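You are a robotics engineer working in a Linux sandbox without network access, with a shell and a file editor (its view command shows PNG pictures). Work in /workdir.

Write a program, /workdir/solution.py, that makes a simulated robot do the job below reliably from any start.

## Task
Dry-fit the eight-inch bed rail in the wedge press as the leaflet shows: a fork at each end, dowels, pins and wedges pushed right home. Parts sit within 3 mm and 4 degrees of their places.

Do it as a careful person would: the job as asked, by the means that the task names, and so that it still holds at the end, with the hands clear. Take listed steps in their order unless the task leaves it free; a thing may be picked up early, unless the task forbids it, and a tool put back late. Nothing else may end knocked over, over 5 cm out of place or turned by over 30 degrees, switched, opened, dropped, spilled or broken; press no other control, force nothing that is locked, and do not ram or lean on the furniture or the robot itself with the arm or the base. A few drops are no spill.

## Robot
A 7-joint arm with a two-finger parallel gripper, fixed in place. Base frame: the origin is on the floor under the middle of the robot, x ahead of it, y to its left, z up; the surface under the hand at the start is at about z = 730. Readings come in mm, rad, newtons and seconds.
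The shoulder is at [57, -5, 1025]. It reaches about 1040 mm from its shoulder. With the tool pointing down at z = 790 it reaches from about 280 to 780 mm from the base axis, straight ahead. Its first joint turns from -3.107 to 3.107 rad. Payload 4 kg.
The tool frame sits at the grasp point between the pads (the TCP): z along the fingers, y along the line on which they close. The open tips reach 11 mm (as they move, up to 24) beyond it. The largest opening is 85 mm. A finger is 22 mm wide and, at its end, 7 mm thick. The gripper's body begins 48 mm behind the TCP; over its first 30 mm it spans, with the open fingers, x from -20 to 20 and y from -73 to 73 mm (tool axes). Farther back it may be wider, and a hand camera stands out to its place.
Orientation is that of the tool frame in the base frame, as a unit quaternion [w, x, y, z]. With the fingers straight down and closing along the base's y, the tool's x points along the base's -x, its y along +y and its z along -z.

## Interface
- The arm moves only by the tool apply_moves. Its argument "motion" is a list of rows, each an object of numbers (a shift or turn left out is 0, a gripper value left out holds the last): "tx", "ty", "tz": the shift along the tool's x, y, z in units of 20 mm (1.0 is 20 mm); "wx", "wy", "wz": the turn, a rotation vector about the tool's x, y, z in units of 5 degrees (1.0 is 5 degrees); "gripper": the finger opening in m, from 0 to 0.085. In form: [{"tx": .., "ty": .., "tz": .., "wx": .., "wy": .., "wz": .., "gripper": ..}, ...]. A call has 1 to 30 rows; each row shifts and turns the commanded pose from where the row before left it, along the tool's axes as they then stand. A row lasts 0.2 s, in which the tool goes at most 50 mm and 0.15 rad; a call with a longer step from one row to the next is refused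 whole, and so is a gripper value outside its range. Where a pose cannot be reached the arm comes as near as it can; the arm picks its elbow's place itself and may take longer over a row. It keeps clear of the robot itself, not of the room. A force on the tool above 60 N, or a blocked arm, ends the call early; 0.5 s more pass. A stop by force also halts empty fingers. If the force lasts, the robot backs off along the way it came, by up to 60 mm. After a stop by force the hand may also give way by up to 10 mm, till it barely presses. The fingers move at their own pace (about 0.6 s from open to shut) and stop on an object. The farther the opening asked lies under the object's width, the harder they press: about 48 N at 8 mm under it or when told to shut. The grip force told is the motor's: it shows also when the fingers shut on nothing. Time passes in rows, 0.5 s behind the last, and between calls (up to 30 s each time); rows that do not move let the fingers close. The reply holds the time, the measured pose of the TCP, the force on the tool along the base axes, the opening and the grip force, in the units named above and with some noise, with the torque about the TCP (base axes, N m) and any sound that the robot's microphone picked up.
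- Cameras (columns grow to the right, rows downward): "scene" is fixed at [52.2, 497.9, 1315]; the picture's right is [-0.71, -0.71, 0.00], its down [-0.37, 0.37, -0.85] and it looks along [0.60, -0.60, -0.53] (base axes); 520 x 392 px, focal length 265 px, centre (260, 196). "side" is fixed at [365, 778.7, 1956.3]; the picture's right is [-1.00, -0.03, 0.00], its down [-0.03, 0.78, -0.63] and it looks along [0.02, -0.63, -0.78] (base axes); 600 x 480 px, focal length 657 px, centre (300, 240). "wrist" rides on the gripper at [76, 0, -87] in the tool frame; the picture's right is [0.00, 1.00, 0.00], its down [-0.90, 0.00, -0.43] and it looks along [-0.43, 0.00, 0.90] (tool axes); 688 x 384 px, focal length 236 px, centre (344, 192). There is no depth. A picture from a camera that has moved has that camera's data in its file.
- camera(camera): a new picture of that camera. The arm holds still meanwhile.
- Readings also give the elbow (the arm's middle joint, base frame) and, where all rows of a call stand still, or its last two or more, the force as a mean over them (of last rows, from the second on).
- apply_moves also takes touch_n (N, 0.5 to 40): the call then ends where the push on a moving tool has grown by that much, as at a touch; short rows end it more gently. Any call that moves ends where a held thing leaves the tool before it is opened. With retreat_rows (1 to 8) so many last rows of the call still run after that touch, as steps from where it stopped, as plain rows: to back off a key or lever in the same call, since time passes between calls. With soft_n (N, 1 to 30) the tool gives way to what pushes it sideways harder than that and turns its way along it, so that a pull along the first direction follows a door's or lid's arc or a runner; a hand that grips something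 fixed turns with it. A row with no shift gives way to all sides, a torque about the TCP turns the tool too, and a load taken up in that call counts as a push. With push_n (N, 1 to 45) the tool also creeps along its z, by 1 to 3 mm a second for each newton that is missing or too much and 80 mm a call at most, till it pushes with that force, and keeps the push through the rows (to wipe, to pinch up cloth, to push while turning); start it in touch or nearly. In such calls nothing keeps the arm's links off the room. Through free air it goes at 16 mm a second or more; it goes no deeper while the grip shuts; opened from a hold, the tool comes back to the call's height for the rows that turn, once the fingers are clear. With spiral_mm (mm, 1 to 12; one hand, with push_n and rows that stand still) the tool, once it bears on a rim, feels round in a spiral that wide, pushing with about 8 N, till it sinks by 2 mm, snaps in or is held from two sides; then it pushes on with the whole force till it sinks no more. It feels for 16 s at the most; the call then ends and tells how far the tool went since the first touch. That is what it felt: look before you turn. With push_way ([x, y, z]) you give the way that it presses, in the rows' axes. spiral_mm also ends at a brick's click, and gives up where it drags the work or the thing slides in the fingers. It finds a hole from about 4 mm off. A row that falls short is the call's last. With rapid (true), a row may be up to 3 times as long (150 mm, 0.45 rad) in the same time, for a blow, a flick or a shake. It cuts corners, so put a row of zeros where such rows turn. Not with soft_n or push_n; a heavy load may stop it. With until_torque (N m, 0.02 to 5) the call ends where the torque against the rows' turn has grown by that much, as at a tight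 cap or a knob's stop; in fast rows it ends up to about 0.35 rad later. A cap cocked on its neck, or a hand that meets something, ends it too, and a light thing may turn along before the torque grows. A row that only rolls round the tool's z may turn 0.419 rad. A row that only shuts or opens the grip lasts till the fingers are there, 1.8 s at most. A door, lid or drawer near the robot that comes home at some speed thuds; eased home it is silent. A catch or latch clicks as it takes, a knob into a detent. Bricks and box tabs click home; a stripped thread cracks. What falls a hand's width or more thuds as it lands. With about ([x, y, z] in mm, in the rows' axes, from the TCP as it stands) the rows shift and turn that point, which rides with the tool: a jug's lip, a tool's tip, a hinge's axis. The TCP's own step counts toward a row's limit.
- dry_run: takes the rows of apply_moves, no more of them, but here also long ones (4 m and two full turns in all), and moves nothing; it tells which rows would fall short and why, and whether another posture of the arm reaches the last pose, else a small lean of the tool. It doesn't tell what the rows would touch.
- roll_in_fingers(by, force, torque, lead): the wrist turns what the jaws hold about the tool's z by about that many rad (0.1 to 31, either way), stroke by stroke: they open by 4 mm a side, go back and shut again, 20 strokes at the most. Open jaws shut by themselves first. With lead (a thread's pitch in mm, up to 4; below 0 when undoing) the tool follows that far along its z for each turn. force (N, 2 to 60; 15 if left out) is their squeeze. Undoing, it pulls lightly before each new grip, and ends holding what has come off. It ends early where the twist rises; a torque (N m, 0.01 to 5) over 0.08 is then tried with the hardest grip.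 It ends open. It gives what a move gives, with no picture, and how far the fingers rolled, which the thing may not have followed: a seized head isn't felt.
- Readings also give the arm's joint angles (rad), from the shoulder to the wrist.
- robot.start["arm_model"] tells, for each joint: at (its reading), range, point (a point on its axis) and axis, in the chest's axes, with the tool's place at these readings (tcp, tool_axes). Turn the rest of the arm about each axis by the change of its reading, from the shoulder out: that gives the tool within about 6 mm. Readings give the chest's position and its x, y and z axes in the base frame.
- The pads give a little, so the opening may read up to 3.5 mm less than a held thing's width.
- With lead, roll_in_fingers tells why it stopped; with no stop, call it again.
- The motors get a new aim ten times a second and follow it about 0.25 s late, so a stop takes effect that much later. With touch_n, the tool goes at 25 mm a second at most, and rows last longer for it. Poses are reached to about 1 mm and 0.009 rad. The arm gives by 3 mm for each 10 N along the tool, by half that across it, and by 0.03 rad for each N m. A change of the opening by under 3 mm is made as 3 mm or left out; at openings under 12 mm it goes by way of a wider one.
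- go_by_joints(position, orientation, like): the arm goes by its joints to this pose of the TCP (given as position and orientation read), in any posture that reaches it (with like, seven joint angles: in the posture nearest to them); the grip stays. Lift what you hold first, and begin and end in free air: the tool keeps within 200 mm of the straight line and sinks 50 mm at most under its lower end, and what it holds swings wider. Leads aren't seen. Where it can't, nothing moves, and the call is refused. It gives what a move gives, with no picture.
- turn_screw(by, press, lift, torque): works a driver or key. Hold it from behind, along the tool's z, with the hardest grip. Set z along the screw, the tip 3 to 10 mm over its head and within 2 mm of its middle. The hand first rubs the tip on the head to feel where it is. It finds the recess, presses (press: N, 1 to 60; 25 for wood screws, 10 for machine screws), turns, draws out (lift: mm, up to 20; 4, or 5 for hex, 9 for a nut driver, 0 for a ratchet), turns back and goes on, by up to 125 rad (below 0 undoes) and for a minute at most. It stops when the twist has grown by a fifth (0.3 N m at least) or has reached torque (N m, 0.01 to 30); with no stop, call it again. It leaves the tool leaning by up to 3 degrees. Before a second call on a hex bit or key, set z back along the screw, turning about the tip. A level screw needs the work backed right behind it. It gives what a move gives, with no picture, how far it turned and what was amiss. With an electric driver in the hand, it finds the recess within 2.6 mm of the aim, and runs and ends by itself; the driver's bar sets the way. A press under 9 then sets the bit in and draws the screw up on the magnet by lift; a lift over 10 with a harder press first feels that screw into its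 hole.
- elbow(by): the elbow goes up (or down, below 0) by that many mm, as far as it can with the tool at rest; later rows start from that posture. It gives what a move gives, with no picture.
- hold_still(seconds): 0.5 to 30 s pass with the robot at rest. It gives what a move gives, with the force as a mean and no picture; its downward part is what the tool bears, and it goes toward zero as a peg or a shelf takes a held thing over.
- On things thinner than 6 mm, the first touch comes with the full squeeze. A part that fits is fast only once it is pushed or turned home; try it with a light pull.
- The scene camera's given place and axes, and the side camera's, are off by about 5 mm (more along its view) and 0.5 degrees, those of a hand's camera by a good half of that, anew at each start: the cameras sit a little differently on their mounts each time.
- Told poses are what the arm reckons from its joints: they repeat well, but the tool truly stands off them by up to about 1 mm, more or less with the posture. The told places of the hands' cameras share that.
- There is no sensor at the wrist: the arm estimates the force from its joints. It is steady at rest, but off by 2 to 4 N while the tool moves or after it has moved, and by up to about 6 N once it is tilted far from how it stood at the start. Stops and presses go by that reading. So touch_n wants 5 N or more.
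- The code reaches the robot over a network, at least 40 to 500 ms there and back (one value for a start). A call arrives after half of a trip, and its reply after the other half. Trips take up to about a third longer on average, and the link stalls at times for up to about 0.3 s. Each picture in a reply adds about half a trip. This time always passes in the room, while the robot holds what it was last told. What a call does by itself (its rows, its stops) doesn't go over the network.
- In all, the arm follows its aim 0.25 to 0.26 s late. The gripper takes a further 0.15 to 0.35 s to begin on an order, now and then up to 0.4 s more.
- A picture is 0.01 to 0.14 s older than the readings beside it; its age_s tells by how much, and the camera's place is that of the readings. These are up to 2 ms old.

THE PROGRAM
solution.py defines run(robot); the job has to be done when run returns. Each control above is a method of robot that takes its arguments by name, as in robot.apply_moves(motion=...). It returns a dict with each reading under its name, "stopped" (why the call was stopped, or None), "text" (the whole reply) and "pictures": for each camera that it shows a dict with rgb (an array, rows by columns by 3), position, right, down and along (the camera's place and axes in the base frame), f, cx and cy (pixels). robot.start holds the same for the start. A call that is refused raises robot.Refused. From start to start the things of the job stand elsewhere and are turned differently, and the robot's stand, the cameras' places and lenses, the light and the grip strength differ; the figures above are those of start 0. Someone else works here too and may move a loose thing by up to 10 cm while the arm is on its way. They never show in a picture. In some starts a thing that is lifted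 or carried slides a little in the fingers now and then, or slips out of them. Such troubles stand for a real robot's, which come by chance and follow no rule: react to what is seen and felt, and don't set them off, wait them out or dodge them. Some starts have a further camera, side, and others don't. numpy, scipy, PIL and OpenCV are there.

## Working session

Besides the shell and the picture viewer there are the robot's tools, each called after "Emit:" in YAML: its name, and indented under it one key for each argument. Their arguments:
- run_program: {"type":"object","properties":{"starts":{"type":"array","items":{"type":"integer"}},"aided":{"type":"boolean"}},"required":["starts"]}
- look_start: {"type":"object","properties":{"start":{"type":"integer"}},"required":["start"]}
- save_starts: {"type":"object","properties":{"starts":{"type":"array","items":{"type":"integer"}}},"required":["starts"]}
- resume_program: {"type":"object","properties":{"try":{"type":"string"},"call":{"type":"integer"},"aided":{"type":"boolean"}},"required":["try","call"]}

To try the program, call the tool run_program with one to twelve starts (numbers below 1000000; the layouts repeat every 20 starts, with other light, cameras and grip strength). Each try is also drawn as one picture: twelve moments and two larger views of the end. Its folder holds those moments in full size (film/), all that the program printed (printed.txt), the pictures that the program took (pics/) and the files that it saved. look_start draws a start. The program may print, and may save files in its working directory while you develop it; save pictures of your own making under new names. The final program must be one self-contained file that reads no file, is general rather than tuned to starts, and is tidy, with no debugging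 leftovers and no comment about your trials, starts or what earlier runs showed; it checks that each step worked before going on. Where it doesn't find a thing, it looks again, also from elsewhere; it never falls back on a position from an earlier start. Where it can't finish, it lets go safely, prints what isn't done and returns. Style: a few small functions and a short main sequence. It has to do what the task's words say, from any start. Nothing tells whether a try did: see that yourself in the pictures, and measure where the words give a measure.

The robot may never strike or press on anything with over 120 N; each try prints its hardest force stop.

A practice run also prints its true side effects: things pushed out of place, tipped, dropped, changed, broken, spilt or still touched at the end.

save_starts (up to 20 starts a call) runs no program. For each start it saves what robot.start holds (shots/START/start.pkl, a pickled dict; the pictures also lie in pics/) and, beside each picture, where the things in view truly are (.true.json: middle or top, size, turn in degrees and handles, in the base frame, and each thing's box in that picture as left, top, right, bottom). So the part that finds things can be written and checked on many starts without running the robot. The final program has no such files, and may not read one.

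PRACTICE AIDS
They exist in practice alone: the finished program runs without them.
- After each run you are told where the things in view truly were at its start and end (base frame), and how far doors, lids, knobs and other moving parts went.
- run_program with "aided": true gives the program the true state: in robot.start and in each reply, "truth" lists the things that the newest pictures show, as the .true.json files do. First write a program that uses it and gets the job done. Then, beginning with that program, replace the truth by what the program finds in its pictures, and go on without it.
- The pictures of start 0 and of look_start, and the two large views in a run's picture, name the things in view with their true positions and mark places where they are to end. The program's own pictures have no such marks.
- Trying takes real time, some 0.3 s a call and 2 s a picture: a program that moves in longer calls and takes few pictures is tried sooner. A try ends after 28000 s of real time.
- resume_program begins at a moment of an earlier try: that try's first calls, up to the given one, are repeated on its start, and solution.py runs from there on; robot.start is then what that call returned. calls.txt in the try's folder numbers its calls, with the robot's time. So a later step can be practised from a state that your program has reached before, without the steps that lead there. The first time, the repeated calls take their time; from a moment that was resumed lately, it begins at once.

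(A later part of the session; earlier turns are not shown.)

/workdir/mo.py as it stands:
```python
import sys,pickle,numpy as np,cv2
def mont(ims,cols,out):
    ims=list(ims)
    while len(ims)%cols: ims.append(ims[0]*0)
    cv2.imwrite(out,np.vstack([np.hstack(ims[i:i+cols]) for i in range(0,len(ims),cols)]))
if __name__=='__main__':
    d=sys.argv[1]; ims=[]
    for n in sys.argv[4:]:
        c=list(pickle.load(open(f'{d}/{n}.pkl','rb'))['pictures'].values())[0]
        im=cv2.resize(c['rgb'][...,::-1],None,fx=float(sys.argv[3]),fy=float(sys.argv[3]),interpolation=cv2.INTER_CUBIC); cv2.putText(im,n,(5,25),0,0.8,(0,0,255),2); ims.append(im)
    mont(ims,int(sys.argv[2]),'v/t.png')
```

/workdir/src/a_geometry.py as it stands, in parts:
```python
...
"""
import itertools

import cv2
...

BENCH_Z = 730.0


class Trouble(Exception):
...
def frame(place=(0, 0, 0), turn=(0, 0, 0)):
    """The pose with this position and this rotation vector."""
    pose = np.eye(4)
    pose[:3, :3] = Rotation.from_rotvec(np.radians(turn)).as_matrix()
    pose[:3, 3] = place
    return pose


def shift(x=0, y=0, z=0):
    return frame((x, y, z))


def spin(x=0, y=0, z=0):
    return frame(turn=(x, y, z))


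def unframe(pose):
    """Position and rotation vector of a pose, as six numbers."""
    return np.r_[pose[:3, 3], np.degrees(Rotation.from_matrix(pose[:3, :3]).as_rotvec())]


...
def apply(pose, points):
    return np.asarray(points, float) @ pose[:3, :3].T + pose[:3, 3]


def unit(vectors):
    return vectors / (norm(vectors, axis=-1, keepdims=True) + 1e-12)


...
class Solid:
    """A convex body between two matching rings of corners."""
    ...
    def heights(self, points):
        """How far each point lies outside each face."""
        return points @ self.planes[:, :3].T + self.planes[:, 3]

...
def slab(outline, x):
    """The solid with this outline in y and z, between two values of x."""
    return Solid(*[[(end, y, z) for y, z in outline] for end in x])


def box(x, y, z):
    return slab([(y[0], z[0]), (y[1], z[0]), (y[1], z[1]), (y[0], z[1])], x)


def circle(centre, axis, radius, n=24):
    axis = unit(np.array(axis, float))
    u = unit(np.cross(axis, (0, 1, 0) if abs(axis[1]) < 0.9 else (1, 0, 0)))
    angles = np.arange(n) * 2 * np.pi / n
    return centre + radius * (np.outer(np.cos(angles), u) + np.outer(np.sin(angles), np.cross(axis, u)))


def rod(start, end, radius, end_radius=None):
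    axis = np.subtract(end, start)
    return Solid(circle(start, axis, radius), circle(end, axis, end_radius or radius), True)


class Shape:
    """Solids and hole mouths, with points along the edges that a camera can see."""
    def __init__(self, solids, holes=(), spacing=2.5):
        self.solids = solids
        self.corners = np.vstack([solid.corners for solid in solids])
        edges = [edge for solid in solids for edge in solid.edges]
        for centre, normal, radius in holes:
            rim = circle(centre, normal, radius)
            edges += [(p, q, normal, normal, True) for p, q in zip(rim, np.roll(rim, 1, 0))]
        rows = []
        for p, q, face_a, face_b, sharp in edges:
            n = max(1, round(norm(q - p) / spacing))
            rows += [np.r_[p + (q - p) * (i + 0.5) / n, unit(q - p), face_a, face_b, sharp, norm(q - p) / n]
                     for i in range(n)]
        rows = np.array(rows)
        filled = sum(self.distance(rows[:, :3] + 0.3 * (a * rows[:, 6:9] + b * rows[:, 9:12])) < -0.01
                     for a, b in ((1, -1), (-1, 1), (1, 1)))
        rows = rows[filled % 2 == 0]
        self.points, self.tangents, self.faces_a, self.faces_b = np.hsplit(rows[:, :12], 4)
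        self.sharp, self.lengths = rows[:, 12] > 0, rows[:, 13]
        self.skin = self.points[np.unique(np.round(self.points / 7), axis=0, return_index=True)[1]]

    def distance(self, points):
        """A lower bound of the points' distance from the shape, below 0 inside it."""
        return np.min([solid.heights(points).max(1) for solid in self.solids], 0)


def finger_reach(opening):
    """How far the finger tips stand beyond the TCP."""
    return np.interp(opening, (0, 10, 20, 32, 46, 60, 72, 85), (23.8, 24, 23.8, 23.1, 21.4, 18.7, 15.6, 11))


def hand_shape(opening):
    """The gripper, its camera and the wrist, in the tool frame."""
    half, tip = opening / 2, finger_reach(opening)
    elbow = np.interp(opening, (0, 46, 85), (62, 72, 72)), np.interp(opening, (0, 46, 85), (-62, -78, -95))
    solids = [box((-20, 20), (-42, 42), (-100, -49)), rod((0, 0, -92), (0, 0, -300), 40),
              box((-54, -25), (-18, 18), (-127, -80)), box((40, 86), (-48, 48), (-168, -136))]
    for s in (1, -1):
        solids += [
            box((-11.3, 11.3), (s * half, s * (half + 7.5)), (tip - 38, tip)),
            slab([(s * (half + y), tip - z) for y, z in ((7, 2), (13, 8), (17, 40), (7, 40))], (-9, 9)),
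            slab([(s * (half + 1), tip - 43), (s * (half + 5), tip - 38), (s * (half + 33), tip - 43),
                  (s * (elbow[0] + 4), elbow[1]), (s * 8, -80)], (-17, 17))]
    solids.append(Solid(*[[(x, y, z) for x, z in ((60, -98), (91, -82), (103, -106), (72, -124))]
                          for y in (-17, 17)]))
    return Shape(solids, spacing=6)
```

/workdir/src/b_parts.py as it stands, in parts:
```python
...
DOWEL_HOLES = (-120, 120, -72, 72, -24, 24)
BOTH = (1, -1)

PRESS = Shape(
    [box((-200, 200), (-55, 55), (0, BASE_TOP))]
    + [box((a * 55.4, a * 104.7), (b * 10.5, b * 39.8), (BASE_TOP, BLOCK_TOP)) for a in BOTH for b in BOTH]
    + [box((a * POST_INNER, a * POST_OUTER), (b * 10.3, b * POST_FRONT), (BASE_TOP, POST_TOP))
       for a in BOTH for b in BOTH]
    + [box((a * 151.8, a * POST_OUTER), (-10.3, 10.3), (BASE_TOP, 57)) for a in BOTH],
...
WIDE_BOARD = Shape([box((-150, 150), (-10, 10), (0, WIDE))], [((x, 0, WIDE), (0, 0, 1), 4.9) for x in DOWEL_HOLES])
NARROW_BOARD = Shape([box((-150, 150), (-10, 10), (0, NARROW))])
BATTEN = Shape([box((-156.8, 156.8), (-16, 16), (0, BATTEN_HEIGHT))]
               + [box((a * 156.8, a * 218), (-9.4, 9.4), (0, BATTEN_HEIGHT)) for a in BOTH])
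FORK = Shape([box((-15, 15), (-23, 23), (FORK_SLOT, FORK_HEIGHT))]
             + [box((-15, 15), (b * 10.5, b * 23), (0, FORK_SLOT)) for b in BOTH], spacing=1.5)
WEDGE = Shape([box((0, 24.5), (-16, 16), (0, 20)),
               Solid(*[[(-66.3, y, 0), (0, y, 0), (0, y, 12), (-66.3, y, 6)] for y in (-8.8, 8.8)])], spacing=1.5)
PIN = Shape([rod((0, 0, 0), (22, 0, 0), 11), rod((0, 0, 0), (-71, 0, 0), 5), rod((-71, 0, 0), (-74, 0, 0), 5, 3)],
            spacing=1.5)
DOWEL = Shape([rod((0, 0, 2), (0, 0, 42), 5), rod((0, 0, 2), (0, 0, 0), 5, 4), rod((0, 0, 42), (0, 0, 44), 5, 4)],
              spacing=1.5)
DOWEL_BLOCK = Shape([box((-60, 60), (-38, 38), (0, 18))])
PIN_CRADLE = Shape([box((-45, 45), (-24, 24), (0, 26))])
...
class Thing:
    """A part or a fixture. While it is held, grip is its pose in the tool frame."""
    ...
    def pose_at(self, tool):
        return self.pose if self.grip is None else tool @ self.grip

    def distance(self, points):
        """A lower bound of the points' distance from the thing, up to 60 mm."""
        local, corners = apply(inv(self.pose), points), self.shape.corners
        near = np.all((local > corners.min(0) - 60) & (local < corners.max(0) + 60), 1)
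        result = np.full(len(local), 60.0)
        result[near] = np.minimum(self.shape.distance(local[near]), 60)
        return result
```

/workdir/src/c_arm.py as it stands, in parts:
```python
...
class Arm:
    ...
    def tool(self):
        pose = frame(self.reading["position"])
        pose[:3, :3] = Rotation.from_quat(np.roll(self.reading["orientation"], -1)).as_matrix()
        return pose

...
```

View /workdir/v/t.png

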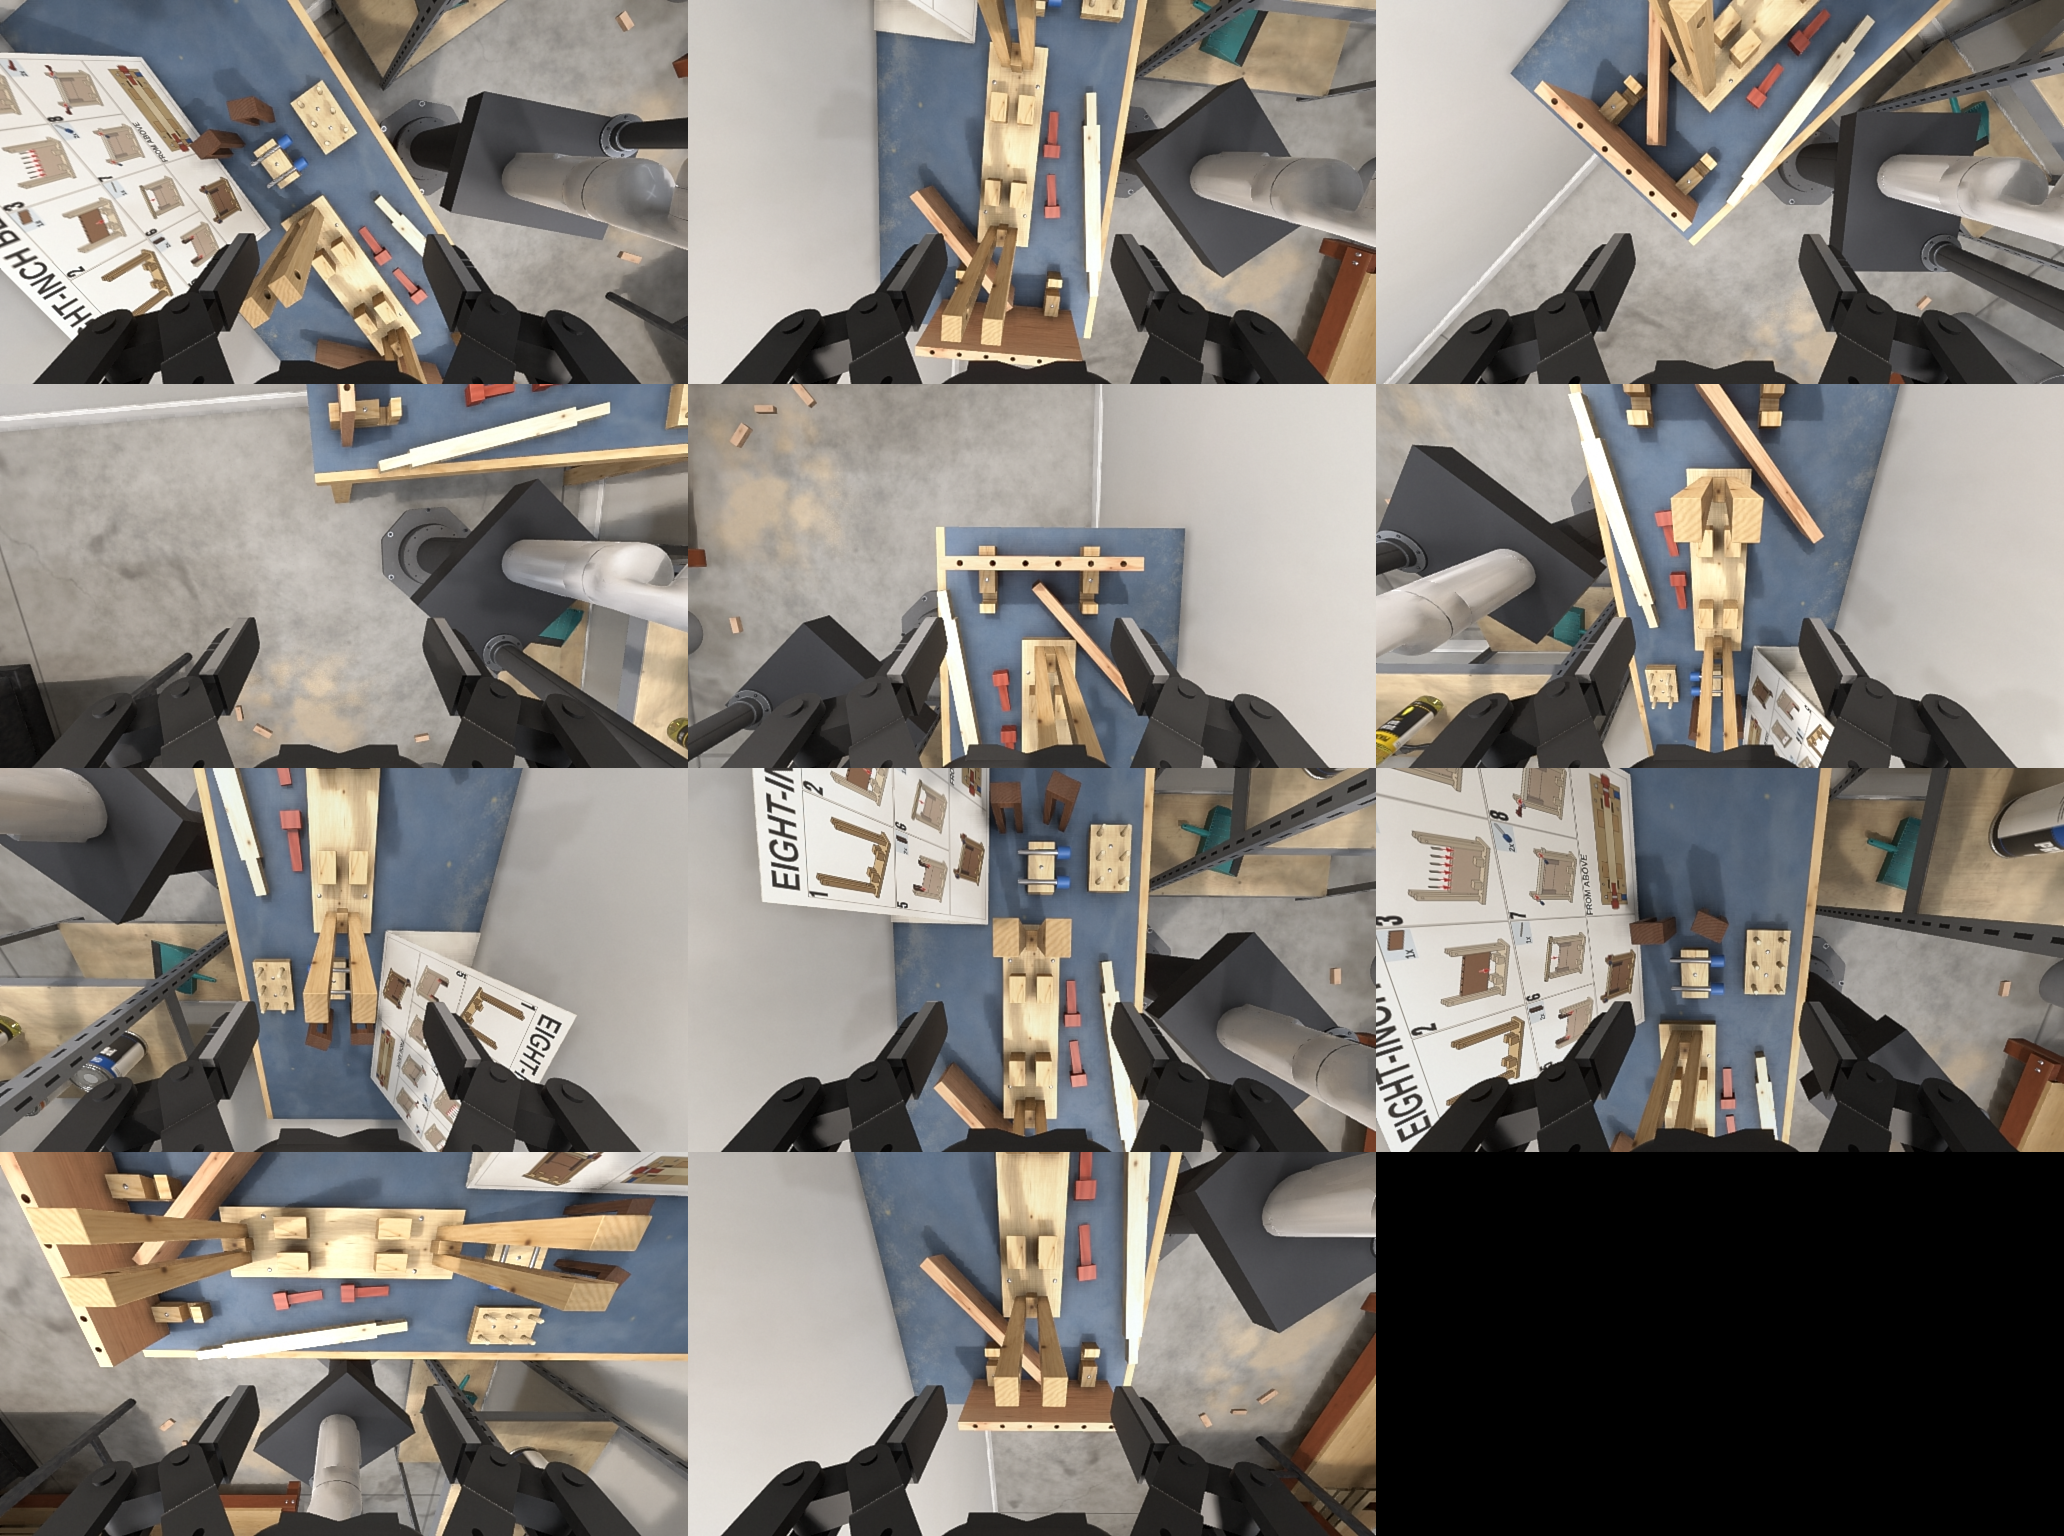

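```bash
cd /workdir && cat > src/d_vision.py <<'E'

# ---------------------------------------------------------------- seeing

ON_BENCH = np.array([10, 10, 0.4, 0.15, 0.15, 10])


def camera_pose(picture):
    pose = frame(picture["position"])
    pose[:3, :3] = Rotation.from_matrix(np.c_[picture["right"], picture["down"], picture["along"]]).as_matrix()
    return pose


class View:
    """A picture of the hand camera, with the pose of the tool that it was taken from."""

    def __init__(self, picture, tool, opening):
        self.tool, self.focal = tool, picture["f"]
        self.centre = np.array([picture["cx"], picture["cy"]]) - 0.5
        self.light = cv2.GaussianBlur((picture["rgb"] / np.float32(255)) ** 2.2, (0, 0), 0.6)
        self.size = np.array(self.light.shape[1::-1])
        self.hand = Thing("hand", hand_shape(round(opening)), pose=tool)

    def pixels(self, points):
        """Where points that are given in the camera's frame lie in the picture."""
        return points[..., :2] / np.maximum(points[..., 2:], 1) * self.focal + self.centre

    def shows(self, points):
        pixels = self.pixels(points)
        return (points[:, 2] > 20) & np.all((pixels > 3) & (pixels < self.size - 4), 1)

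    def sample(self, image, pixels, kind=cv2.INTER_LINEAR):
        return cv2.remap(image, pixels.astype(np.float32), None, kind, borderMode=cv2.BORDER_REPLICATE)

    def edges_near(self, pixels, normals, reach):
        """Offset and sharpness of the likeliest edge on the normal through each pixel."""
        steps = np.arange(-reach - 1, reach + 1.01, 0.5)
        lines = pixels[:, None] + steps[:, None] * normals[:, None]
        light = sum(self.sample(self.light, lines + k * normals[:, None, ::-1] * (1, -1), cv2.INTER_CUBIC)
                    for k in (-1, 0, 1)) / 3
        slope, contrast = [norm(v[:, 2:] - v[:, :-2], axis=2) for v in (light, 255 * np.abs(light) ** (1 / 2.2))]
        peaks = (slope[:, 1:-1] >= slope[:, :-2]) & (slope[:, 1:-1] > slope[:, 2:])
        merit = peaks * np.minimum(contrast[:, 1:-1], 30) * np.exp(-(steps[2:-2] / reach) ** 2)
        rows, best = np.arange(len(pixels)), merit.argmax(1)
        a, b, c = (slope[rows, best + k] for k in range(3))
        offsets = steps[best + 2] + np.clip(0.25 * (a - c) / (a - 2 * b + c - 1e-9), -0.5, 0.5)
        return offsets, np.clip((contrast[rows, best + 1] - 4) / 14, 0, 1) * (merit.max(1) > 0)


class Sight:
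    """Finds the things in views. It knows them all, as they hide each other."""

    def __init__(self, things, mount):
        self.things, self.told_mount, self.mount = things, mount, mount

    def in_camera(self, thing, view):
        return inv(view.tool @ self.mount) @ thing.pose_at(view.tool)

    def unhidden(self, points, view):
        """Which of these points in the camera's frame can be seen."""
        clear = view.shows(points)
        for thing in [view.hand] + [t for t in self.things if t.pose is not None]:
            back = inv(self.in_camera(thing, view))
            if clear.any():
                clear[clear] = ~thing.shape.hides(apply(back, points[clear]), back[:3, 3])
        return clear

    def visible_edges(self, thing, view):
        shape, pose = thing.shape, self.in_camera(thing, view)
        rays = unit(inv(pose)[:3, 3] - shape.points)
        a, b = np.sum(rays * shape.faces_a, 1), np.sum(rays * shape.faces_b, 1)
        facing = np.flatnonzero(np.where(shape.sharp, np.maximum(a, b) > np.where(a == b, 0.25, 0.02), a * b < 0))
        return facing[self.unhidden(apply(pose, shape.points[facing]), view)]

    def measure(self, thing, view, chosen, reach):
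        """For edge points: how they move with the thing and the mount, their offset, sharpness and length."""
        shape, pose = thing.shape, self.in_camera(thing, view)
        points = apply(pose, shape.points[chosen])
        pixels = view.pixels(points)
        along = (view.pixels(points + 0.1 * shape.tangents[chosen] @ pose[:3, :3].T) - pixels) * 10
        normals = unit(along)[:, ::-1] * (-1, 1)
        pull = np.c_[normals, -np.sum(normals * points[:, :2], 1) / points[:, 2]] * view.focal / points[:, 2:]
        own, arms = pull @ pose[:3, :3], shape.points[chosen] - shape.middle
        moves = np.c_[own, np.radians(np.cross(arms, own)), -pull, np.radians(np.cross(pull, points))]
        return np.c_[moves, *view.edges_near(pixels, normals, reach), norm(along, axis=1) * shape.lengths[chosen]]

    def refine(self, thing, views, slack=ON_BENCH, reaches=(6, 4, 2.5, 1.5, 1.5), mount_slack=1e-4):
        """Fit the thing's pose to the edges. Gives the share of them that is found, and their length."""
        start, mount, step = thing.pose if thing.grip is None else thing.grip, self.mount, np.zeros(12)
        stiffness = np.diag(np.r_[slack * np.ones(6), mount_slack * np.ones(6)] ** -2.0)
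        for turn, reach in enumerate(reaches):
            if turn % 3 == 0:
                seen = [(view, self.visible_edges(thing, view)) for view in views]
            rows = [self.measure(thing, view, chosen, reach) for view, chosen in seen if len(chosen)]
            if not rows:
                return 0.0, 0.0
            moves, (offsets, sharpness, lengths) = np.vstack(rows)[:, :12], np.vstack(rows)[:, 12:].T
            change = np.zeros(12)
            for scale in (2, 1, 0.5, 0.3):
                misses = (offsets - moves @ change) / (reach * scale)
                weighted = moves.T * sharpness * lengths / (1 + misses ** 2) ** 2
                change = np.linalg.solve(weighted @ moves + stiffness, weighted @ offsets - stiffness @ step)
            step += change
            thing.put(start @ frame(thing.shape.middle + step[:3], step[3:6]) @ frame(-thing.shape.middle))
            self.mount = mount @ frame(step[6:9], step[9:])
        found = np.minimum(2 * sharpness, 1) * (np.abs(offsets - moves @ change) < 0.7)
        return found @ lengths / lengths.sum(), lengths.sum()
E
python - <<'E'
import re
p='/workdir/src/a_geometry.py'; s=open(p).read()
s=s.replace("import itertools\n","import functools\nimport itertools\n")
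s=s.replace("""        self.corners = np.vstack([solid.corners for solid in solids])
        edges""","""        self.corners = np.vstack([solid.corners for solid in solids])
        self.middle = (self.corners.min(0) + self.corners.max(0)) / 2
        self.radius = norm(self.corners - self.middle, axis=1).max()
        edges""")
s=s.replace("""        return np.min([solid.heights(points).max(1) for solid in self.solids], 0)
""","""        return np.min([solid.heights(points).max(1) for solid in self.solids], 0)

    def hides(self, points, eye):
        \"\"\"Which of the points lie behind the shape for this eye.\"\"\"
        near = norm(np.cross(unit(points - eye), self.middle - eye), axis=1) < self.radius
        if near.any():
            near[near] = np.any([solid.hides(points[near], eye) for solid in self.solids], 0)
        return near
""")
s=s.replace("def hand_shape(opening):","@functools.cache\ndef hand_shape(opening):")
open(p,'w').write(s)
p='/workdir/src/b_parts.py'; s=open(p).read()
s=s.replace("""    def distance(self, points):""","""    def put(self, pose):
        \"\"\"Set the grip of a held thing, else the pose.\"\"\"
        self.pose, self.grip = (pose, None) if self.grip is None else (self.pose, pose)

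    def distance(self, points):""")
open(p,'w').write(s)
E
cat > off.py <<'E'
import glob,pickle,json,time,sys
for f in sorted(glob.glob('/workdir/src/[a-d]_*.py')): exec(open(f).read())
from mo import mont
np.set_printoptions(precision=2,suppress=True,linewidth=200)
def true_press(things):
    b=[t for t in things if t['name']=='wide cherry board'][0]
    return frame((b['centre'][0],b['centre'][1],730),(0,0,b['yaw']+90))@shift(-361.2,-22,0)
def tool_of(r):
    T=frame(r['position']); T[:3,:3]=Rotation.from_quat(np.roll(r['orientation'],-1)).as_matrix(); return T
def truth(s):
    T={}
    for c in ('side','scene','wrist'):
        try:
            for t in json.load(open(f'/workdir/shots/{s}/pics/000_{c}.true.json'))['things']: T[(t['name'],tuple(t['centre']))]=t
        except FileNotFoundError: pass
    return list(T.values())
SH={'wide cherry board':WIDE_BOARD,'narrow cherry board':NARROW_BOARD,'shouldered batten':BATTEN,'walnut fork':FORK,'steel pin':PIN,'red wedge':WEDGE,'fluted dowel':DOWEL}
def true_pose(t):
    sh=SH[t['name']]; return frame(t['centre'],(0,0,t['yaw']+(-90 if sh is PIN else 0)))@frame(-sh.middle)
def load(s):
    st=pickle.load(open(f'/workdir/shots/{s}/start.pkl','rb')); M=inv(tool_of(st))@camera_pose(st['pictures']['wrist'])
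    V=pickle.load(open(sorted(glob.glob(f'/workdir/runs/00[89]_start{s}/views.pkl'))[-1],'rb'))
    return [View(p,camera_pose(p)@inv(M),85) for p,r in V],M
def true_things(s):
    tr=truth(s); P=true_press(tr)
    th=[Thing('press',PRESS,pose=P),Thing('block',DOWEL_BLOCK,pose=P@shift(-325.3,147.1)),Thing('cradle',PIN_CRADLE,pose=P@shift(-305.2,17))]
    for t in tr:
        T=true_pose(t)
        if t['name']=='steel pin' and T[:3,0]@P[:3,1]<0: T=frame(t['centre'],(0,0,t['yaw']+90))@frame(-PIN.middle)
        th.append(Thing(t['name'],SH[t['name']],pose=T))
    return th
def overlay(si,v,things,sc=2):
    im=cv2.resize((np.clip(v.light,0,1)**(1/2.2)*255).astype(np.uint8)[...,::-1],None,fx=sc,fy=sc,interpolation=cv2.INTER_CUBIC)
    for t in things:
        if t.pose is None: continue
        i=si.visible_edges(t,v)
        for p in v.pixels(apply(si.in_camera(t,v),t.shape.points[i])): cv2.circle(im,tuple((((p+.5)*sc-.5)*16).astype(int)),10,(0,255,0),-1,cv2.LINE_AA,4)
    return im
E
cat > o1.py <<'E'
from off import *
out={}
for s in range(20):
    V,M=load(s); th=true_things(s); si=Sight(th,M); t0=time.time(); P0=th[0].pose
    r=si.refine(th[0],V,np.array([10,10,1,.2,.2,5]),(6,4,2.5,1.5,1.5,1.5),np.array([3,3,3,.4,.4,.4]))
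    print(s,'M',unframe(M)[:3],V[0].focal,np.array(r),unframe(inv(P0)@th[0].pose),'mount',unframe(inv(M)@si.mount),round(time.time()-t0,1))
    l=[]
    for t in th[1:]:
        P=t.pose; r=si.refine(t,V,reaches=(3,2,1.5,1.5)); e=unframe(inv(P)@t.pose); l.append(f"{t.name.split()[-1]} {r[0]:.2f} {norm(e[:3]):.1f}")
    print('   ',', '.join(l))
    out[s]=(si.mount,[(t.name,t.pose) for t in th])
pickle.dump(out,open('fitted.pkl','wb'))
E
python o1.py
```

```text
0 M [ 76.23  -0.33 -86.45] 235.7 [    0.83 15912.16] [ 0.5   0.67 -0.84  0.08 -0.09 -0.05] mount [-1.32  1.2  -1.45  0.19  0.13 -0.03] 0.5
    block 0.78 1.3, cradle 0.85 1.3, board 0.91 0.3, board 0.86 0.9, batten 0.78 1.0, fork 0.79 1.1, pin 0.55 0.9, wedge 0.74 0.8, fork 0.75 1.6, pin 0.55 0.7, wedge 0.80 1.0, dowel 0.64 0.8, dowel 0.61 0.8, dowel 0.58 1.1, dowel 0.64 0.8, dowel 0.62 0.3, dowel 0.56 1.3
1 M [ 76.53  -0.23 -86.45] 235.7 [    0.85 16937.06] [ 0.75  1.   -1.81 -0.03 -0.14 -0.05] mount [ 0.72 -1.73  1.99  0.21  0.28 -0.45] 0.5
    block 0.75 2.0, cradle 0.84 2.0, board 0.84 0.8, board 0.79 0.9, batten 0.87 2.4, fork 0.78 2.2, pin 0.62 0.4, wedge 0.82 1.6, fork 0.76 1.5, pin 0.68 1.0, wedge 0.78 1.3, dowel 0.70 1.0, dowel 0.70 1.4, dowel 0.60 1.8, dowel 0.66 0.7, dowel 0.61 1.1, dowel 0.64 1.5
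2 M [ 76.4  -0.1 -86.5] 235.7 [    0.89 15640.66] [ 0.38  1.07 -1.56  0.09 -0.05  0.01] mount [ 2.    0.37  0.34  0.13 -0.16  0.08] 0.5
    block 0.78 1.3, cradle 0.92 1.6, board 0.94 1.2, board 0.91 1.1, batten 0.91 1.6, fork 0.88 1.4, pin 0.60 0.7, wedge 0.83 1.2, fork 0.86 2.0, pin 0.63 0.4, wedge 0.81 1.0, dowel 0.67 0.7, dowel 0.72 0.4, dowel 0.67 0.4, dowel 0.73 0.5, dowel 0.64 0.1, dowel 0.65 0.9
3 M [ 76.1   0.  -86.3] 235.7 [    0.84 16528.83] [ 0.64  0.82 -0.65  0.04  0.04  0.04] mount [ 2.25 -2.77  5.49  0.24  0.1   0.15] 0.4
    block 0.79 1.0, cradle 0.82 1.3, board 0.95 1.4, board 0.89 1.6, batten 0.84 0.9, fork 0.87 0.7, pin 0.50 0.8, wedge 0.78 1.5, fork 0.79 0.6, pin 0.57 1.2, wedge 0.82 1.0, dowel 0.65 0.3, dowel 0.65 0.3, dowel 0.66 0.5, dowel 0.50 0.2, dowel 0.69 0.7, dowel 0.67 0.6
4 M [ 76.5    0.03 -86.4 ] 235.7 [    0.87 17767.1 ] [ 1.41  0.56 -0.69  0.01 -0.14  0.06] mount [-1.71 -0.09  8.46 -0.15  0.19  0.02] 0.5
    block 0.81 1.7, cradle 0.81 1.7, board 0.89 1.4, board 0.89 0.6, batten 0.89 1.6, fork 0.85 1.7, pin 0.57 1.2, wedge 0.80 0.9, fork 0.78 1.9, pin 0.62 2.2, wedge 0.80 1.4, dowel 0.72 0.5, dowel 0.75 0.3, dowel 0.63 1.6, dowel 0.60 0.8, dowel 0.63 1.4, dowel 0.70 2.0
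5 M [ 76.4   -0.25 -86.4 ] 235.7 [0. 0.] [-0.02 -0.02 -0.56  0.05  0.14 -0.02] mount [ 0.18 -0.96 -3.68 -0.02 -0.15 -0.04] 0.3
    block 0.00 0.0, cradle 0.00 0.0, board 0.00 0.0, board 0.00 0.0, batten 0.00 0.0, fork 0.00 0.0, pin 0.00 0.0, wedge 0.00 0.0, fork 0.00 0.0, pin 0.00 0.0, wedge 0.00 0.0, dowel 0.00 0.0, dowel 0.00 0.0, dowel 0.00 0.0, dowel 0.00 0.0, dowel 0.00 0.0, dowel 0.00 0.0
6 M [ 76.3   0.1 -86.4] 235.7 [    0.89 15978.96] [ 0.57 -0.48 -0.42 -0.05 -0.04 -0.01] mount [-3.23  0.42 -0.07 -0.16 -0.24 -0.14] 0.5
    block 0.84 1.0, cradle 0.91 0.9, board 0.96 1.2, board 0.90 1.3, batten 0.85 1.4, fork 0.88 0.7, pin 0.64 1.8, wedge 0.84 0.9, fork 0.88 0.8, pin 0.65 1.6, wedge 0.84 1.0, dowel 0.73 0.7, dowel 0.73 0.7, dowel 0.71 0.9, dowel 0.71 0.6, dowel 0.65 0.9, dowel 0.73 0.9
7 M [ 76.7   -0.28 -86.3 ] 235.7 [    0.9  17743.08] [-0.43 -0.1  -0.32 -0.04 -0.01 -0.05] mount [ 0.47 -1.04  3.07  0.24  0.01 -0.26] 0.5
    block 0.80 0.4, cradle 0.88 0.7, board 0.96 0.8, board 0.91 0.9, batten 0.88 0.9, fork 0.86 1.3, pin 0.60 1.2, wedge 0.83 1.0, fork 0.88 1.2, pin 0.68 1.7, wedge 0.82 0.6, dowel 0.73 0.9, dowel 0.75 1.1, dowel 0.71 0.4, dowel 0.78 1.1, dowel 0.72 1.1, dowel 0.73 0.7
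8 M [ 76.2   0.  -86.5] 235.7 [    0.69 14983.23] [ 0.75 -0.23  0.46 -0.08 -0.2   0.07] mount [ 2.29 -0.15 -0.28 -0.08 -0.59  0.2 ] 0.5
    block 0.62 0.9, cradle 0.68 0.6, board 0.74 2.8, board 0.64 2.4, batten 0.74 1.4, fork 0.57 1.0, pin 0.48 0.2, wedge 0.67 1.6, fork 0.43 1.7, pin 0.54 0.4, wedge 0.69 0.9, dowel 0.50 1.2, dowel 0.49 1.2, dowel 0.46 1.4, dowel 0.50 0.1, dowel 0.47 1.1, dowel 0.51 1.4
9 M [ 76.5   -0.01 -86.5 ] 235.7 [0. 0.] [-0.67  0.16 -2.03  0.05 -0.1  -0.1 ] mount [ 1.4  -2.32 -3.56 -0.08 -0.15 -0.02] 0.3
    block 0.00 0.0, cradle 0.00 0.0, board 0.00 0.0, board 0.00 0.0, batten 0.00 0.0, fork 0.00 0.0, pin 0.00 0.0, wedge 0.00 0.0, fork 0.00 0.0, pin 0.00 0.0, wedge 0.00 0.0, dowel 0.00 0.0, dowel 0.00 0.0, dowel 0.00 0.0, dowel 0.00 0.0, dowel 0.00 0.0, dowel 0.00 0.0
10 M [ 76.4   0.  -86.5] 235.7 [    0.92 16127.66] [ 0.73  0.16 -1.48 -0.04 -0.08  0.02] mount [ 0.5   0.67 -0.5   0.09  0.2  -0.07] 0.5
    block 0.88 1.5, cradle 0.88 1.5, board 0.96 1.0, board 0.89 1.0, batten 0.90 1.6, fork 0.87 1.2, pin 0.70 1.0, wedge 0.84 1.5, fork 0.85 1.6, pin 0.70 1.4, wedge 0.85 1.3, dowel 0.77 1.1, dowel 0.73 0.8, dowel 0.67 1.6, dowel 0.71 1.3, dowel 0.62 0.7, dowel 0.74 1.8
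11 M [ 76.2  -0.4 -86.3] 235.7 [    0.87 16836.51] [ 0.17  0.22 -0.44  0.03 -0.05 -0.06] mount [ 1.17  1.01  1.85 -0.17  0.04  0.12] 0.5
    block 0.79 0.9, cradle 0.88 1.0, board 0.91 0.4, board 0.98 0.6, batten 0.83 0.4, fork 0.85 0.8, pin 0.54 0.9, wedge 0.83 1.0, fork 0.83 1.0, pin 0.63 1.1, wedge 0.80 0.5, dowel 0.72 0.5, dowel 0.67 0.4, dowel 0.73 0.6, dowel 0.63 0.5, dowel 0.61 0.1, dowel 0.68 0.8
12 M [ 76.1   -0.27 -86.2 ] 235.7 [    0.89 15746.69] [ 1.02 -1.02 -1.01 -0.14 -0.09  0.07] mount [ 4.72  1.72  4.13 -0.25 -0.03  0.13] 0.5
    block 0.83 2.0, cradle 0.86 1.5, board 0.94 1.7, board 0.95 1.9, batten 0.90 1.9, fork 0.79 1.7, pin 0.65 2.2, wedge 0.79 1.7, fork 0.78 1.3, pin 0.62 1.8, wedge 0.81 2.0, dowel 0.60 1.1, dowel 0.68 1.4, dowel 0.64 1.9, dowel 0.63 1.6, dowel 0.63 2.2, dowel 0.66 2.6
13 M [ 76.   -0.1 -86.4] 235.7 [    0.92 16269.53] [ 1.27 -0.32 -1.2  -0.04 -0.09 -0.  ] mount [ 1.42 -1.42 -2.03  0.02  0.22  0.23] 0.5
    block 0.85 2.1, cradle 0.91 1.7, board 0.97 1.2, board 0.90 1.6, batten 0.88 1.6, fork 0.87 2.0, pin 0.70 2.0, wedge 0.81 1.5, fork 0.78 1.5, pin 0.68 1.7, wedge 0.90 1.1, dowel 0.76 0.9, dowel 0.74 0.9, dowel 0.65 1.0, dowel 0.77 0.9, dowel 0.70 1.3, dowel 0.68 1.0
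14 M [ 76.6   -0.25 -86.4 ] 235.7 [    0.88 17001.08] [-0.87 -0.08 -0.25 -0.03  0.06 -0.05] mount [ 2.9  -1.61  0.61  0.03 -0.06  0.16] 0.6
    block 0.80 0.7, cradle 0.88 1.0, board 0.95 1.4, board 0.88 1.6, batten 0.86 1.2, fork 0.84 1.8, pin 0.58 1.4, wedge 0.79 1.0, fork 0.78 2.0, pin 0.63 2.0, wedge 0.80 1.1, dowel 0.71 1.4, dowel 0.70 1.7, dowel 0.66 1.4, dowel 0.69 1.5, dowel 0.63 1.9, dowel 0.68 1.0
15 M [ 76.6  -0.1 -86.3] 235.7 [    0.86 17902.45] [ 0.79 -0.16 -1.82  0.01 -0.16 -0.04] mount [-0.77 -3.83  1.08 -0.11  0.17 -0.04] 0.6
    block 0.78 1.5, cradle 0.80 1.3, board 0.91 1.2, board 0.75 1.3, batten 0.88 2.9, fork 0.73 2.0, pin 0.62 1.0, wedge 0.74 1.6, fork 0.75 2.1, pin 0.58 1.1, wedge 0.76 2.0, dowel 0.61 0.5, dowel 0.58 0.7, dowel 0.58 0.5, dowel 0.60 0.6, dowel 0.56 0.5, dowel 0.63 0.6
16 M [ 76.4   0.1 -86.3] 235.7 [    0.89 17474.27] [-0.12  0.67 -1.16  0.12 -0.   -0.03] mount [-2.14 -3.72  2.09  0.03  0.2   0.  ] 0.5
    block 0.83 0.6, cradle 0.92 1.1, board 0.95 1.2, board 0.91 1.3, batten 0.87 1.4, fork 0.80 0.9, pin 0.60 0.5, wedge 0.82 1.4, fork 0.80 1.1, pin 0.62 0.9, wedge 0.83 1.1, dowel 0.75 0.9, dowel 0.78 1.0, dowel 0.73 0.4, dowel 0.75 0.8, dowel 0.68 0.9, dowel 0.76 0.8
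17 M [ 76.7   0.3 -86.5] 235.7 [    0.9  17249.94] [ 0.58  0.64 -0.47  0.01 -0.04  0.05] mount [ 2.35 -0.29  0.51 -0.2  -0.1   0.15] 0.5
    block 0.89 0.8, cradle 0.90 0.9, board 0.95 1.1, board 0.89 1.3, batten 0.87 0.6, fork 0.88 0.9, pin 0.61 0.3, wedge 0.80 0.5, fork 0.84 1.2, pin 0.62 1.2, wedge 0.82 0.9, dowel 0.63 0.6, dowel 0.74 0.3, dowel 0.70 0.4, dowel 0.68 0.6, dowel 0.72 0.6
18 M [ 77.6    0.34 -85.9 ] 235.7 [    0.84 16106.28] [ 0.6   2.25  1.6   0.2  -0.04  0.02] mount [-2.92  5.32  3.58 -0.04 -0.08 -0.11] 0.5
    block 0.87 2.9, cradle 0.81 2.3, board 0.85 3.6, board 0.93 1.6, batten 0.85 3.3, fork 0.87 2.5, pin 0.63 0.9, wedge 0.80 2.3, fork 0.84 1.7, pin 0.62 1.0, wedge 0.78 3.2, dowel 0.66 2.1, dowel 0.62 1.9, dowel 0.68 1.9, dowel 0.66 1.9, dowel 0.62 1.6, dowel 0.72 2.3
19 M [ 76.23   0.03 -86.45] 235.7 [    0.83 16012.18] [ 0.09 -0.53 -0.7  -0.11 -0.02 -0.01] mount [ 4.34 -0.65  2.4  -0.27 -0.26 -0.02] 0.5
    block 0.80 0.9, cradle 0.85 0.7, board 0.95 1.4, board 0.90 1.4, batten 0.85 1.5, fork 0.81 1.1, pin 0.55 2.2, wedge 0.76 1.4, fork 0.73 1.0, pin 0.59 1.8, wedge 0.77 0.9, dowel 0.63 0.8, dowel 0.71 0.9, dowel 0.62 1.1, dowel 0.52 1.1, dowel 0.57 1.8, dowel 0.63 1.2
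```

```bash
cd /workdir && python - <<'E'
p='/workdir/src/a_geometry.py'; s=open(p).read()
a=s.index('@functools.cache\ndef hand_shape'); 
s=s[:a]+'''@functools.cache
def gripper_shape(opening):
    """The gripper's body and fingers, in the tool frame."""
    half, tip = opening / 2, finger_reach(opening)
    knuckle = np.interp(opening, (0, 46), (66, 76)), np.interp(opening, (0, 46, 85), (-62, -78, -95))
    solids = [box((-20, 20), (-42, 42), (-100, -49))]
    for s in BOTH:
        solids += [
            box((-11.3, 11.3), (s * half, s * (half + 7.5)), (tip - 38, tip)),
            slab([(s * (half + y), tip - z) for y, z in ((7, 2), (13, 8), (17, 40), (7, 40))], (-9, 9)),
            slab([(s * (half + 1), tip - 43), (s * (half + 5), tip - 38), (s * (half + 33), tip - 43),
                  (s * knuckle[0], knuckle[1]), (s * 8, -80)], (-17, 17))]
    return Shape(solids, spacing=6)


WRIST_SHAPE = Shape(
    [rod((0, 0, -92), (0, 0, -300), 40), box((-54, -25), (-18, 18), (-127, -80)),
     box((40, 86), (-48, 48), (-168, -136)),
     Solid(*[[(x, y, z) for x, z in ((60, -98), (91, -82), (103, -106), (72, -124))] for y in (-17, 17)])],
    spacing=6)
'''
s=s.replace("BENCH_Z = 730.0\n","BENCH_Z = 730.0\nBOTH = (1, -1)\n")
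open(p,'w').write(s)
p='/workdir/src/b_parts.py'; s=open(p).read()
s=s.replace("BOTH = (1, -1)\n",""); open(p,'w').write(s)
p='/workdir/src/d_vision.py'; s=open(p).read()
s=s.replace('hand_shape(round','gripper_shape(round')
s=s.replace("ON_BENCH =","CAMERA_MOUNT = frame((76.35, -0.1, -86.4), (0, -25.5, 0)) @ spin(z=90)\nON_BENCH =")
open(p,'w').write(s)
p='/workdir/off.py'; s=open(p).read()
s=s.replace("M=inv(tool_of(st))@camera_pose(st['pictures']['wrist'])","M=CAMERA_MOUNT"); open(p,'w').write(s)
E
cat > o2.py <<'E'
from off import *
for s in range(20):
    V,M=load(s); R=pickle.load(open(sorted(glob.glob(f'/workdir/runs/00[89]_start{s}/views.pkl'))[-1],'rb'))
    e=np.median([unframe(inv(v.tool)@tool_of(r)) for v,(p,r) in zip(V,R)],0)
    l=[]
    for df in (-0.01,-0.005,0,0.005,0.01):
        for v in V: v.focal=235.7*(1+df)
        th=true_things(s); si=Sight(th,M)
        r=si.refine(th[0],V,np.array([10,10,1,.2,.2,5]),(6,4,2.5,1.5,1.5,1.5),np.array([3,3,3,.4,.4,.4]))
        m=np.vstack([si.measure(th[0],v,c,1.5) for v in V for c in [si.visible_edges(th[0],v)] if len(c)]); m=m[m[:,13]>.8]
        l.append(np.mean(np.minimum(abs(m[:,12]),.6)))
        if df==0: z=unframe(inv(M)@si.mount)[2],th[0].pose[2,3]
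    print(s,e,np.array(l)*100,np.array(z))
E
python o2.py
```

```text
0 [ 0.17  0.02 -0.24  0.02  0.01 -0.12] [28.89 26.87 25.23 25.71 28.14] [ -1.45 729.16]
1 [ 0.02 -0.18  0.1  -0.02 -0.02  0.02] [32.6  31.73 30.27 29.64 30.33] [  1.99 728.19]
2 [ 0.13 -0.38 -0.04  0.04  0.05 -0.03] [25.15 23.63 22.75 24.19 25.86] [  0.35 728.44]
3 [ 0.08 -0.28 -0.37 -0.01  0.07 -0.02] [27.94 24.12 22.71 25.57 27.12] [  5.49 729.35]
4 [-0.18 -0.01 -0.05  0.02  0.08 -0.09] [28.92 26.8  26.3  26.58 28.42] [  8.46 729.31]
5 [ 0.07 -0.01 -0.06  0.03 -0.01 -0.07] [25.36 22.83 22.41 24.67 26.36] [ -3.6  729.29]
6 [ 0.13 -0.28 -0.11  0.    0.01  0.05] [26.06 23.64 22.7  24.57 27.91] [ -0.07 729.58]
7 [ 0.09 -0.05 -0.12 -0.01 -0.02 -0.04] [27.51 24.16 22.98 25.03 26.27] [  3.07 729.68]
8 [-0.01 -0.26 -0.09 -0.    0.07  0.03] [36.17 35.09 35.23 36.52 37.98] [ -0.29 730.46]
9 [ 0.15 -0.26  0.05  0.03  0.03  0.  ] [26.6  24.12 23.68 25.82 26.46] [ -3.61 728.  ]
10 [ 0.17 -0.25  0.05 -0.02  0.03  0.  ] [27.32 25.89 24.52 25.05 27.24] [ -0.5  728.52]
11 [ 0.01 -0.04  0.06 -0.02  0.01 -0.  ] [27.42 25.16 23.22 24.17 26.29] [  1.84 729.57]
12 [ 0.09  0.01 -0.03  0.    0.02 -0.04] [29.1  26.85 26.32 27.62 29.33] [  4.12 729.  ]
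13 [ 0.01 -0.06  0.02 -0.01  0.   -0.04] [26.63 25.02 23.64 24.59 27.06] [ -2.04 728.8 ]
14 [ 0.09 -0.32  0.01 -0.02  0.02  0.03] [24.96 22.81 21.99 23.69 26.3 ] [  0.61 729.75]
15 [ 0.03 -0.04 -0.04  0.03  0.01 -0.09] [27.32 25.76 25.88 27.5  29.44] [  1.07 728.18]
16 [-0.16 -0.17 -0.1   0.05  0.06 -0.06] [26.81 23.79 22.6  24.02 26.15] [  2.09 728.84]
17 [ 0.07 -0.28 -0.17  0.03 -0.01  0.06] [25.96 22.81 22.03 23.48 26.19] [  0.5  729.54]
18 [-0.85 -0.09 -0.31  0.   -0.04  0.08] [30.24 28.58 26.88 26.6  27.39] [  3.65 731.53]
19 [-0.1  -0.15 -0.15 -0.04 -0.04  0.08] [26.6  23.88 22.44 24.88 28.36] [  2.4 729.3]
```

```bash
cd /workdir && cat > o2.py <<'E'
from off import *
for s in (18,2):
    V,M=load(s); R=pickle.load(open(sorted(glob.glob(f'/workdir/runs/00[89]_start{s}/views.pkl'))[-1],'rb'))
    for v,(p,r) in zip(V,R): print(unframe(inv(v.tool)@tool_of(r)), tool_of(r)[:3,3]-v.tool[:3,3], p.get('age_s'))
E
python o2.py
```

```text
[-0.88 -0.26 -0.59 -0.09 -0.06  0.09] [ 1.03 -0.08  0.35] 0.035
[-1.07 -0.63 -0.68  0.06 -0.12 -0.03] [1.26 0.52 0.37] 0.024
[-0.89 -0.41 -0.44  0.07 -0.04  0.14] [0.4  0.97 0.19] 0.048
[-0.26  0.   -0.04  0.06 -0.01  0.06] [-0.17  0.2  -0.03] 0.038
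[-0.81  0.24 -0.3  -0.19  0.07  0.03] [ 0.25 -0.86  0.  ] 0.031
[-0.87  0.01 -0.3  -0.1   0.02  0.03] [ 0.01 -0.87  0.29] 0.027
[-0.72  0.2  -0.15 -0.01  0.05  0.09] [ 0.2  -0.72  0.15] 0.017
[-0.75 -0.09 -0.62  0.03 -0.12  0.15] [0.09 0.91 0.32] 0.035
[-0.85 -0.77 -0.31  0.   -0.13  0.08] [0.77 0.89 0.15] 0.035
[-0.1   0.18 -0.6  -0.02  0.02  0.08] [-0.1  -0.17  0.61] 0.05
[-0.94 -0.8  -0.27  0.06 -0.05  0.14] [0.79 0.94 0.27] 0.041
[ 0.13 -0.41 -0.04  0.04 -0.06  0.  ] [-0.04 -0.42  0.08] 0.046
[ 0.04 -0.24 -0.02  0.04  0.1   0.02] [ 0.16 -0.19  0.03] 0.034
[-0.15 -0.38 -0.03  0.08  0.05 -0.11] [ 0.38  0.16 -0.01] 0.027
[ 0.19 -0.47  0.18  0.11  0.08 -0.05] [ 0.51  0.13 -0.13] 0.048
[ 0.83 -0.44 -0.23  0.03  0.08 -0.11] [0.18 0.81 0.5 ] 0.046
[ 0.42 -0.28 -0.64  0.01  0.01 -0.08] [0.09 0.49 0.64] 0.033
[ 0.03  0.29 -0.43 -0.04  0.05  0.08] [ 0.23 -0.18  0.43] 0.051
[ 0.13 -0.38 -0.23  0.07  0.04  0.08] [ 0.23 -0.3   0.26] 0.054
[-0.91 -1.11 -0.15  0.1  -0.05 -0.07] [ 1.44 -0.13 -0.02] 0.03
[ 0.14  0.04  0.25  0.02  0.06 -0.  ] [ 0.07 -0.13 -0.25] 0.043
[-0.2  -0.34  0.04  0.15 -0.01 -0.03] [ 0.38 -0.1  -0.04] 0.046
```

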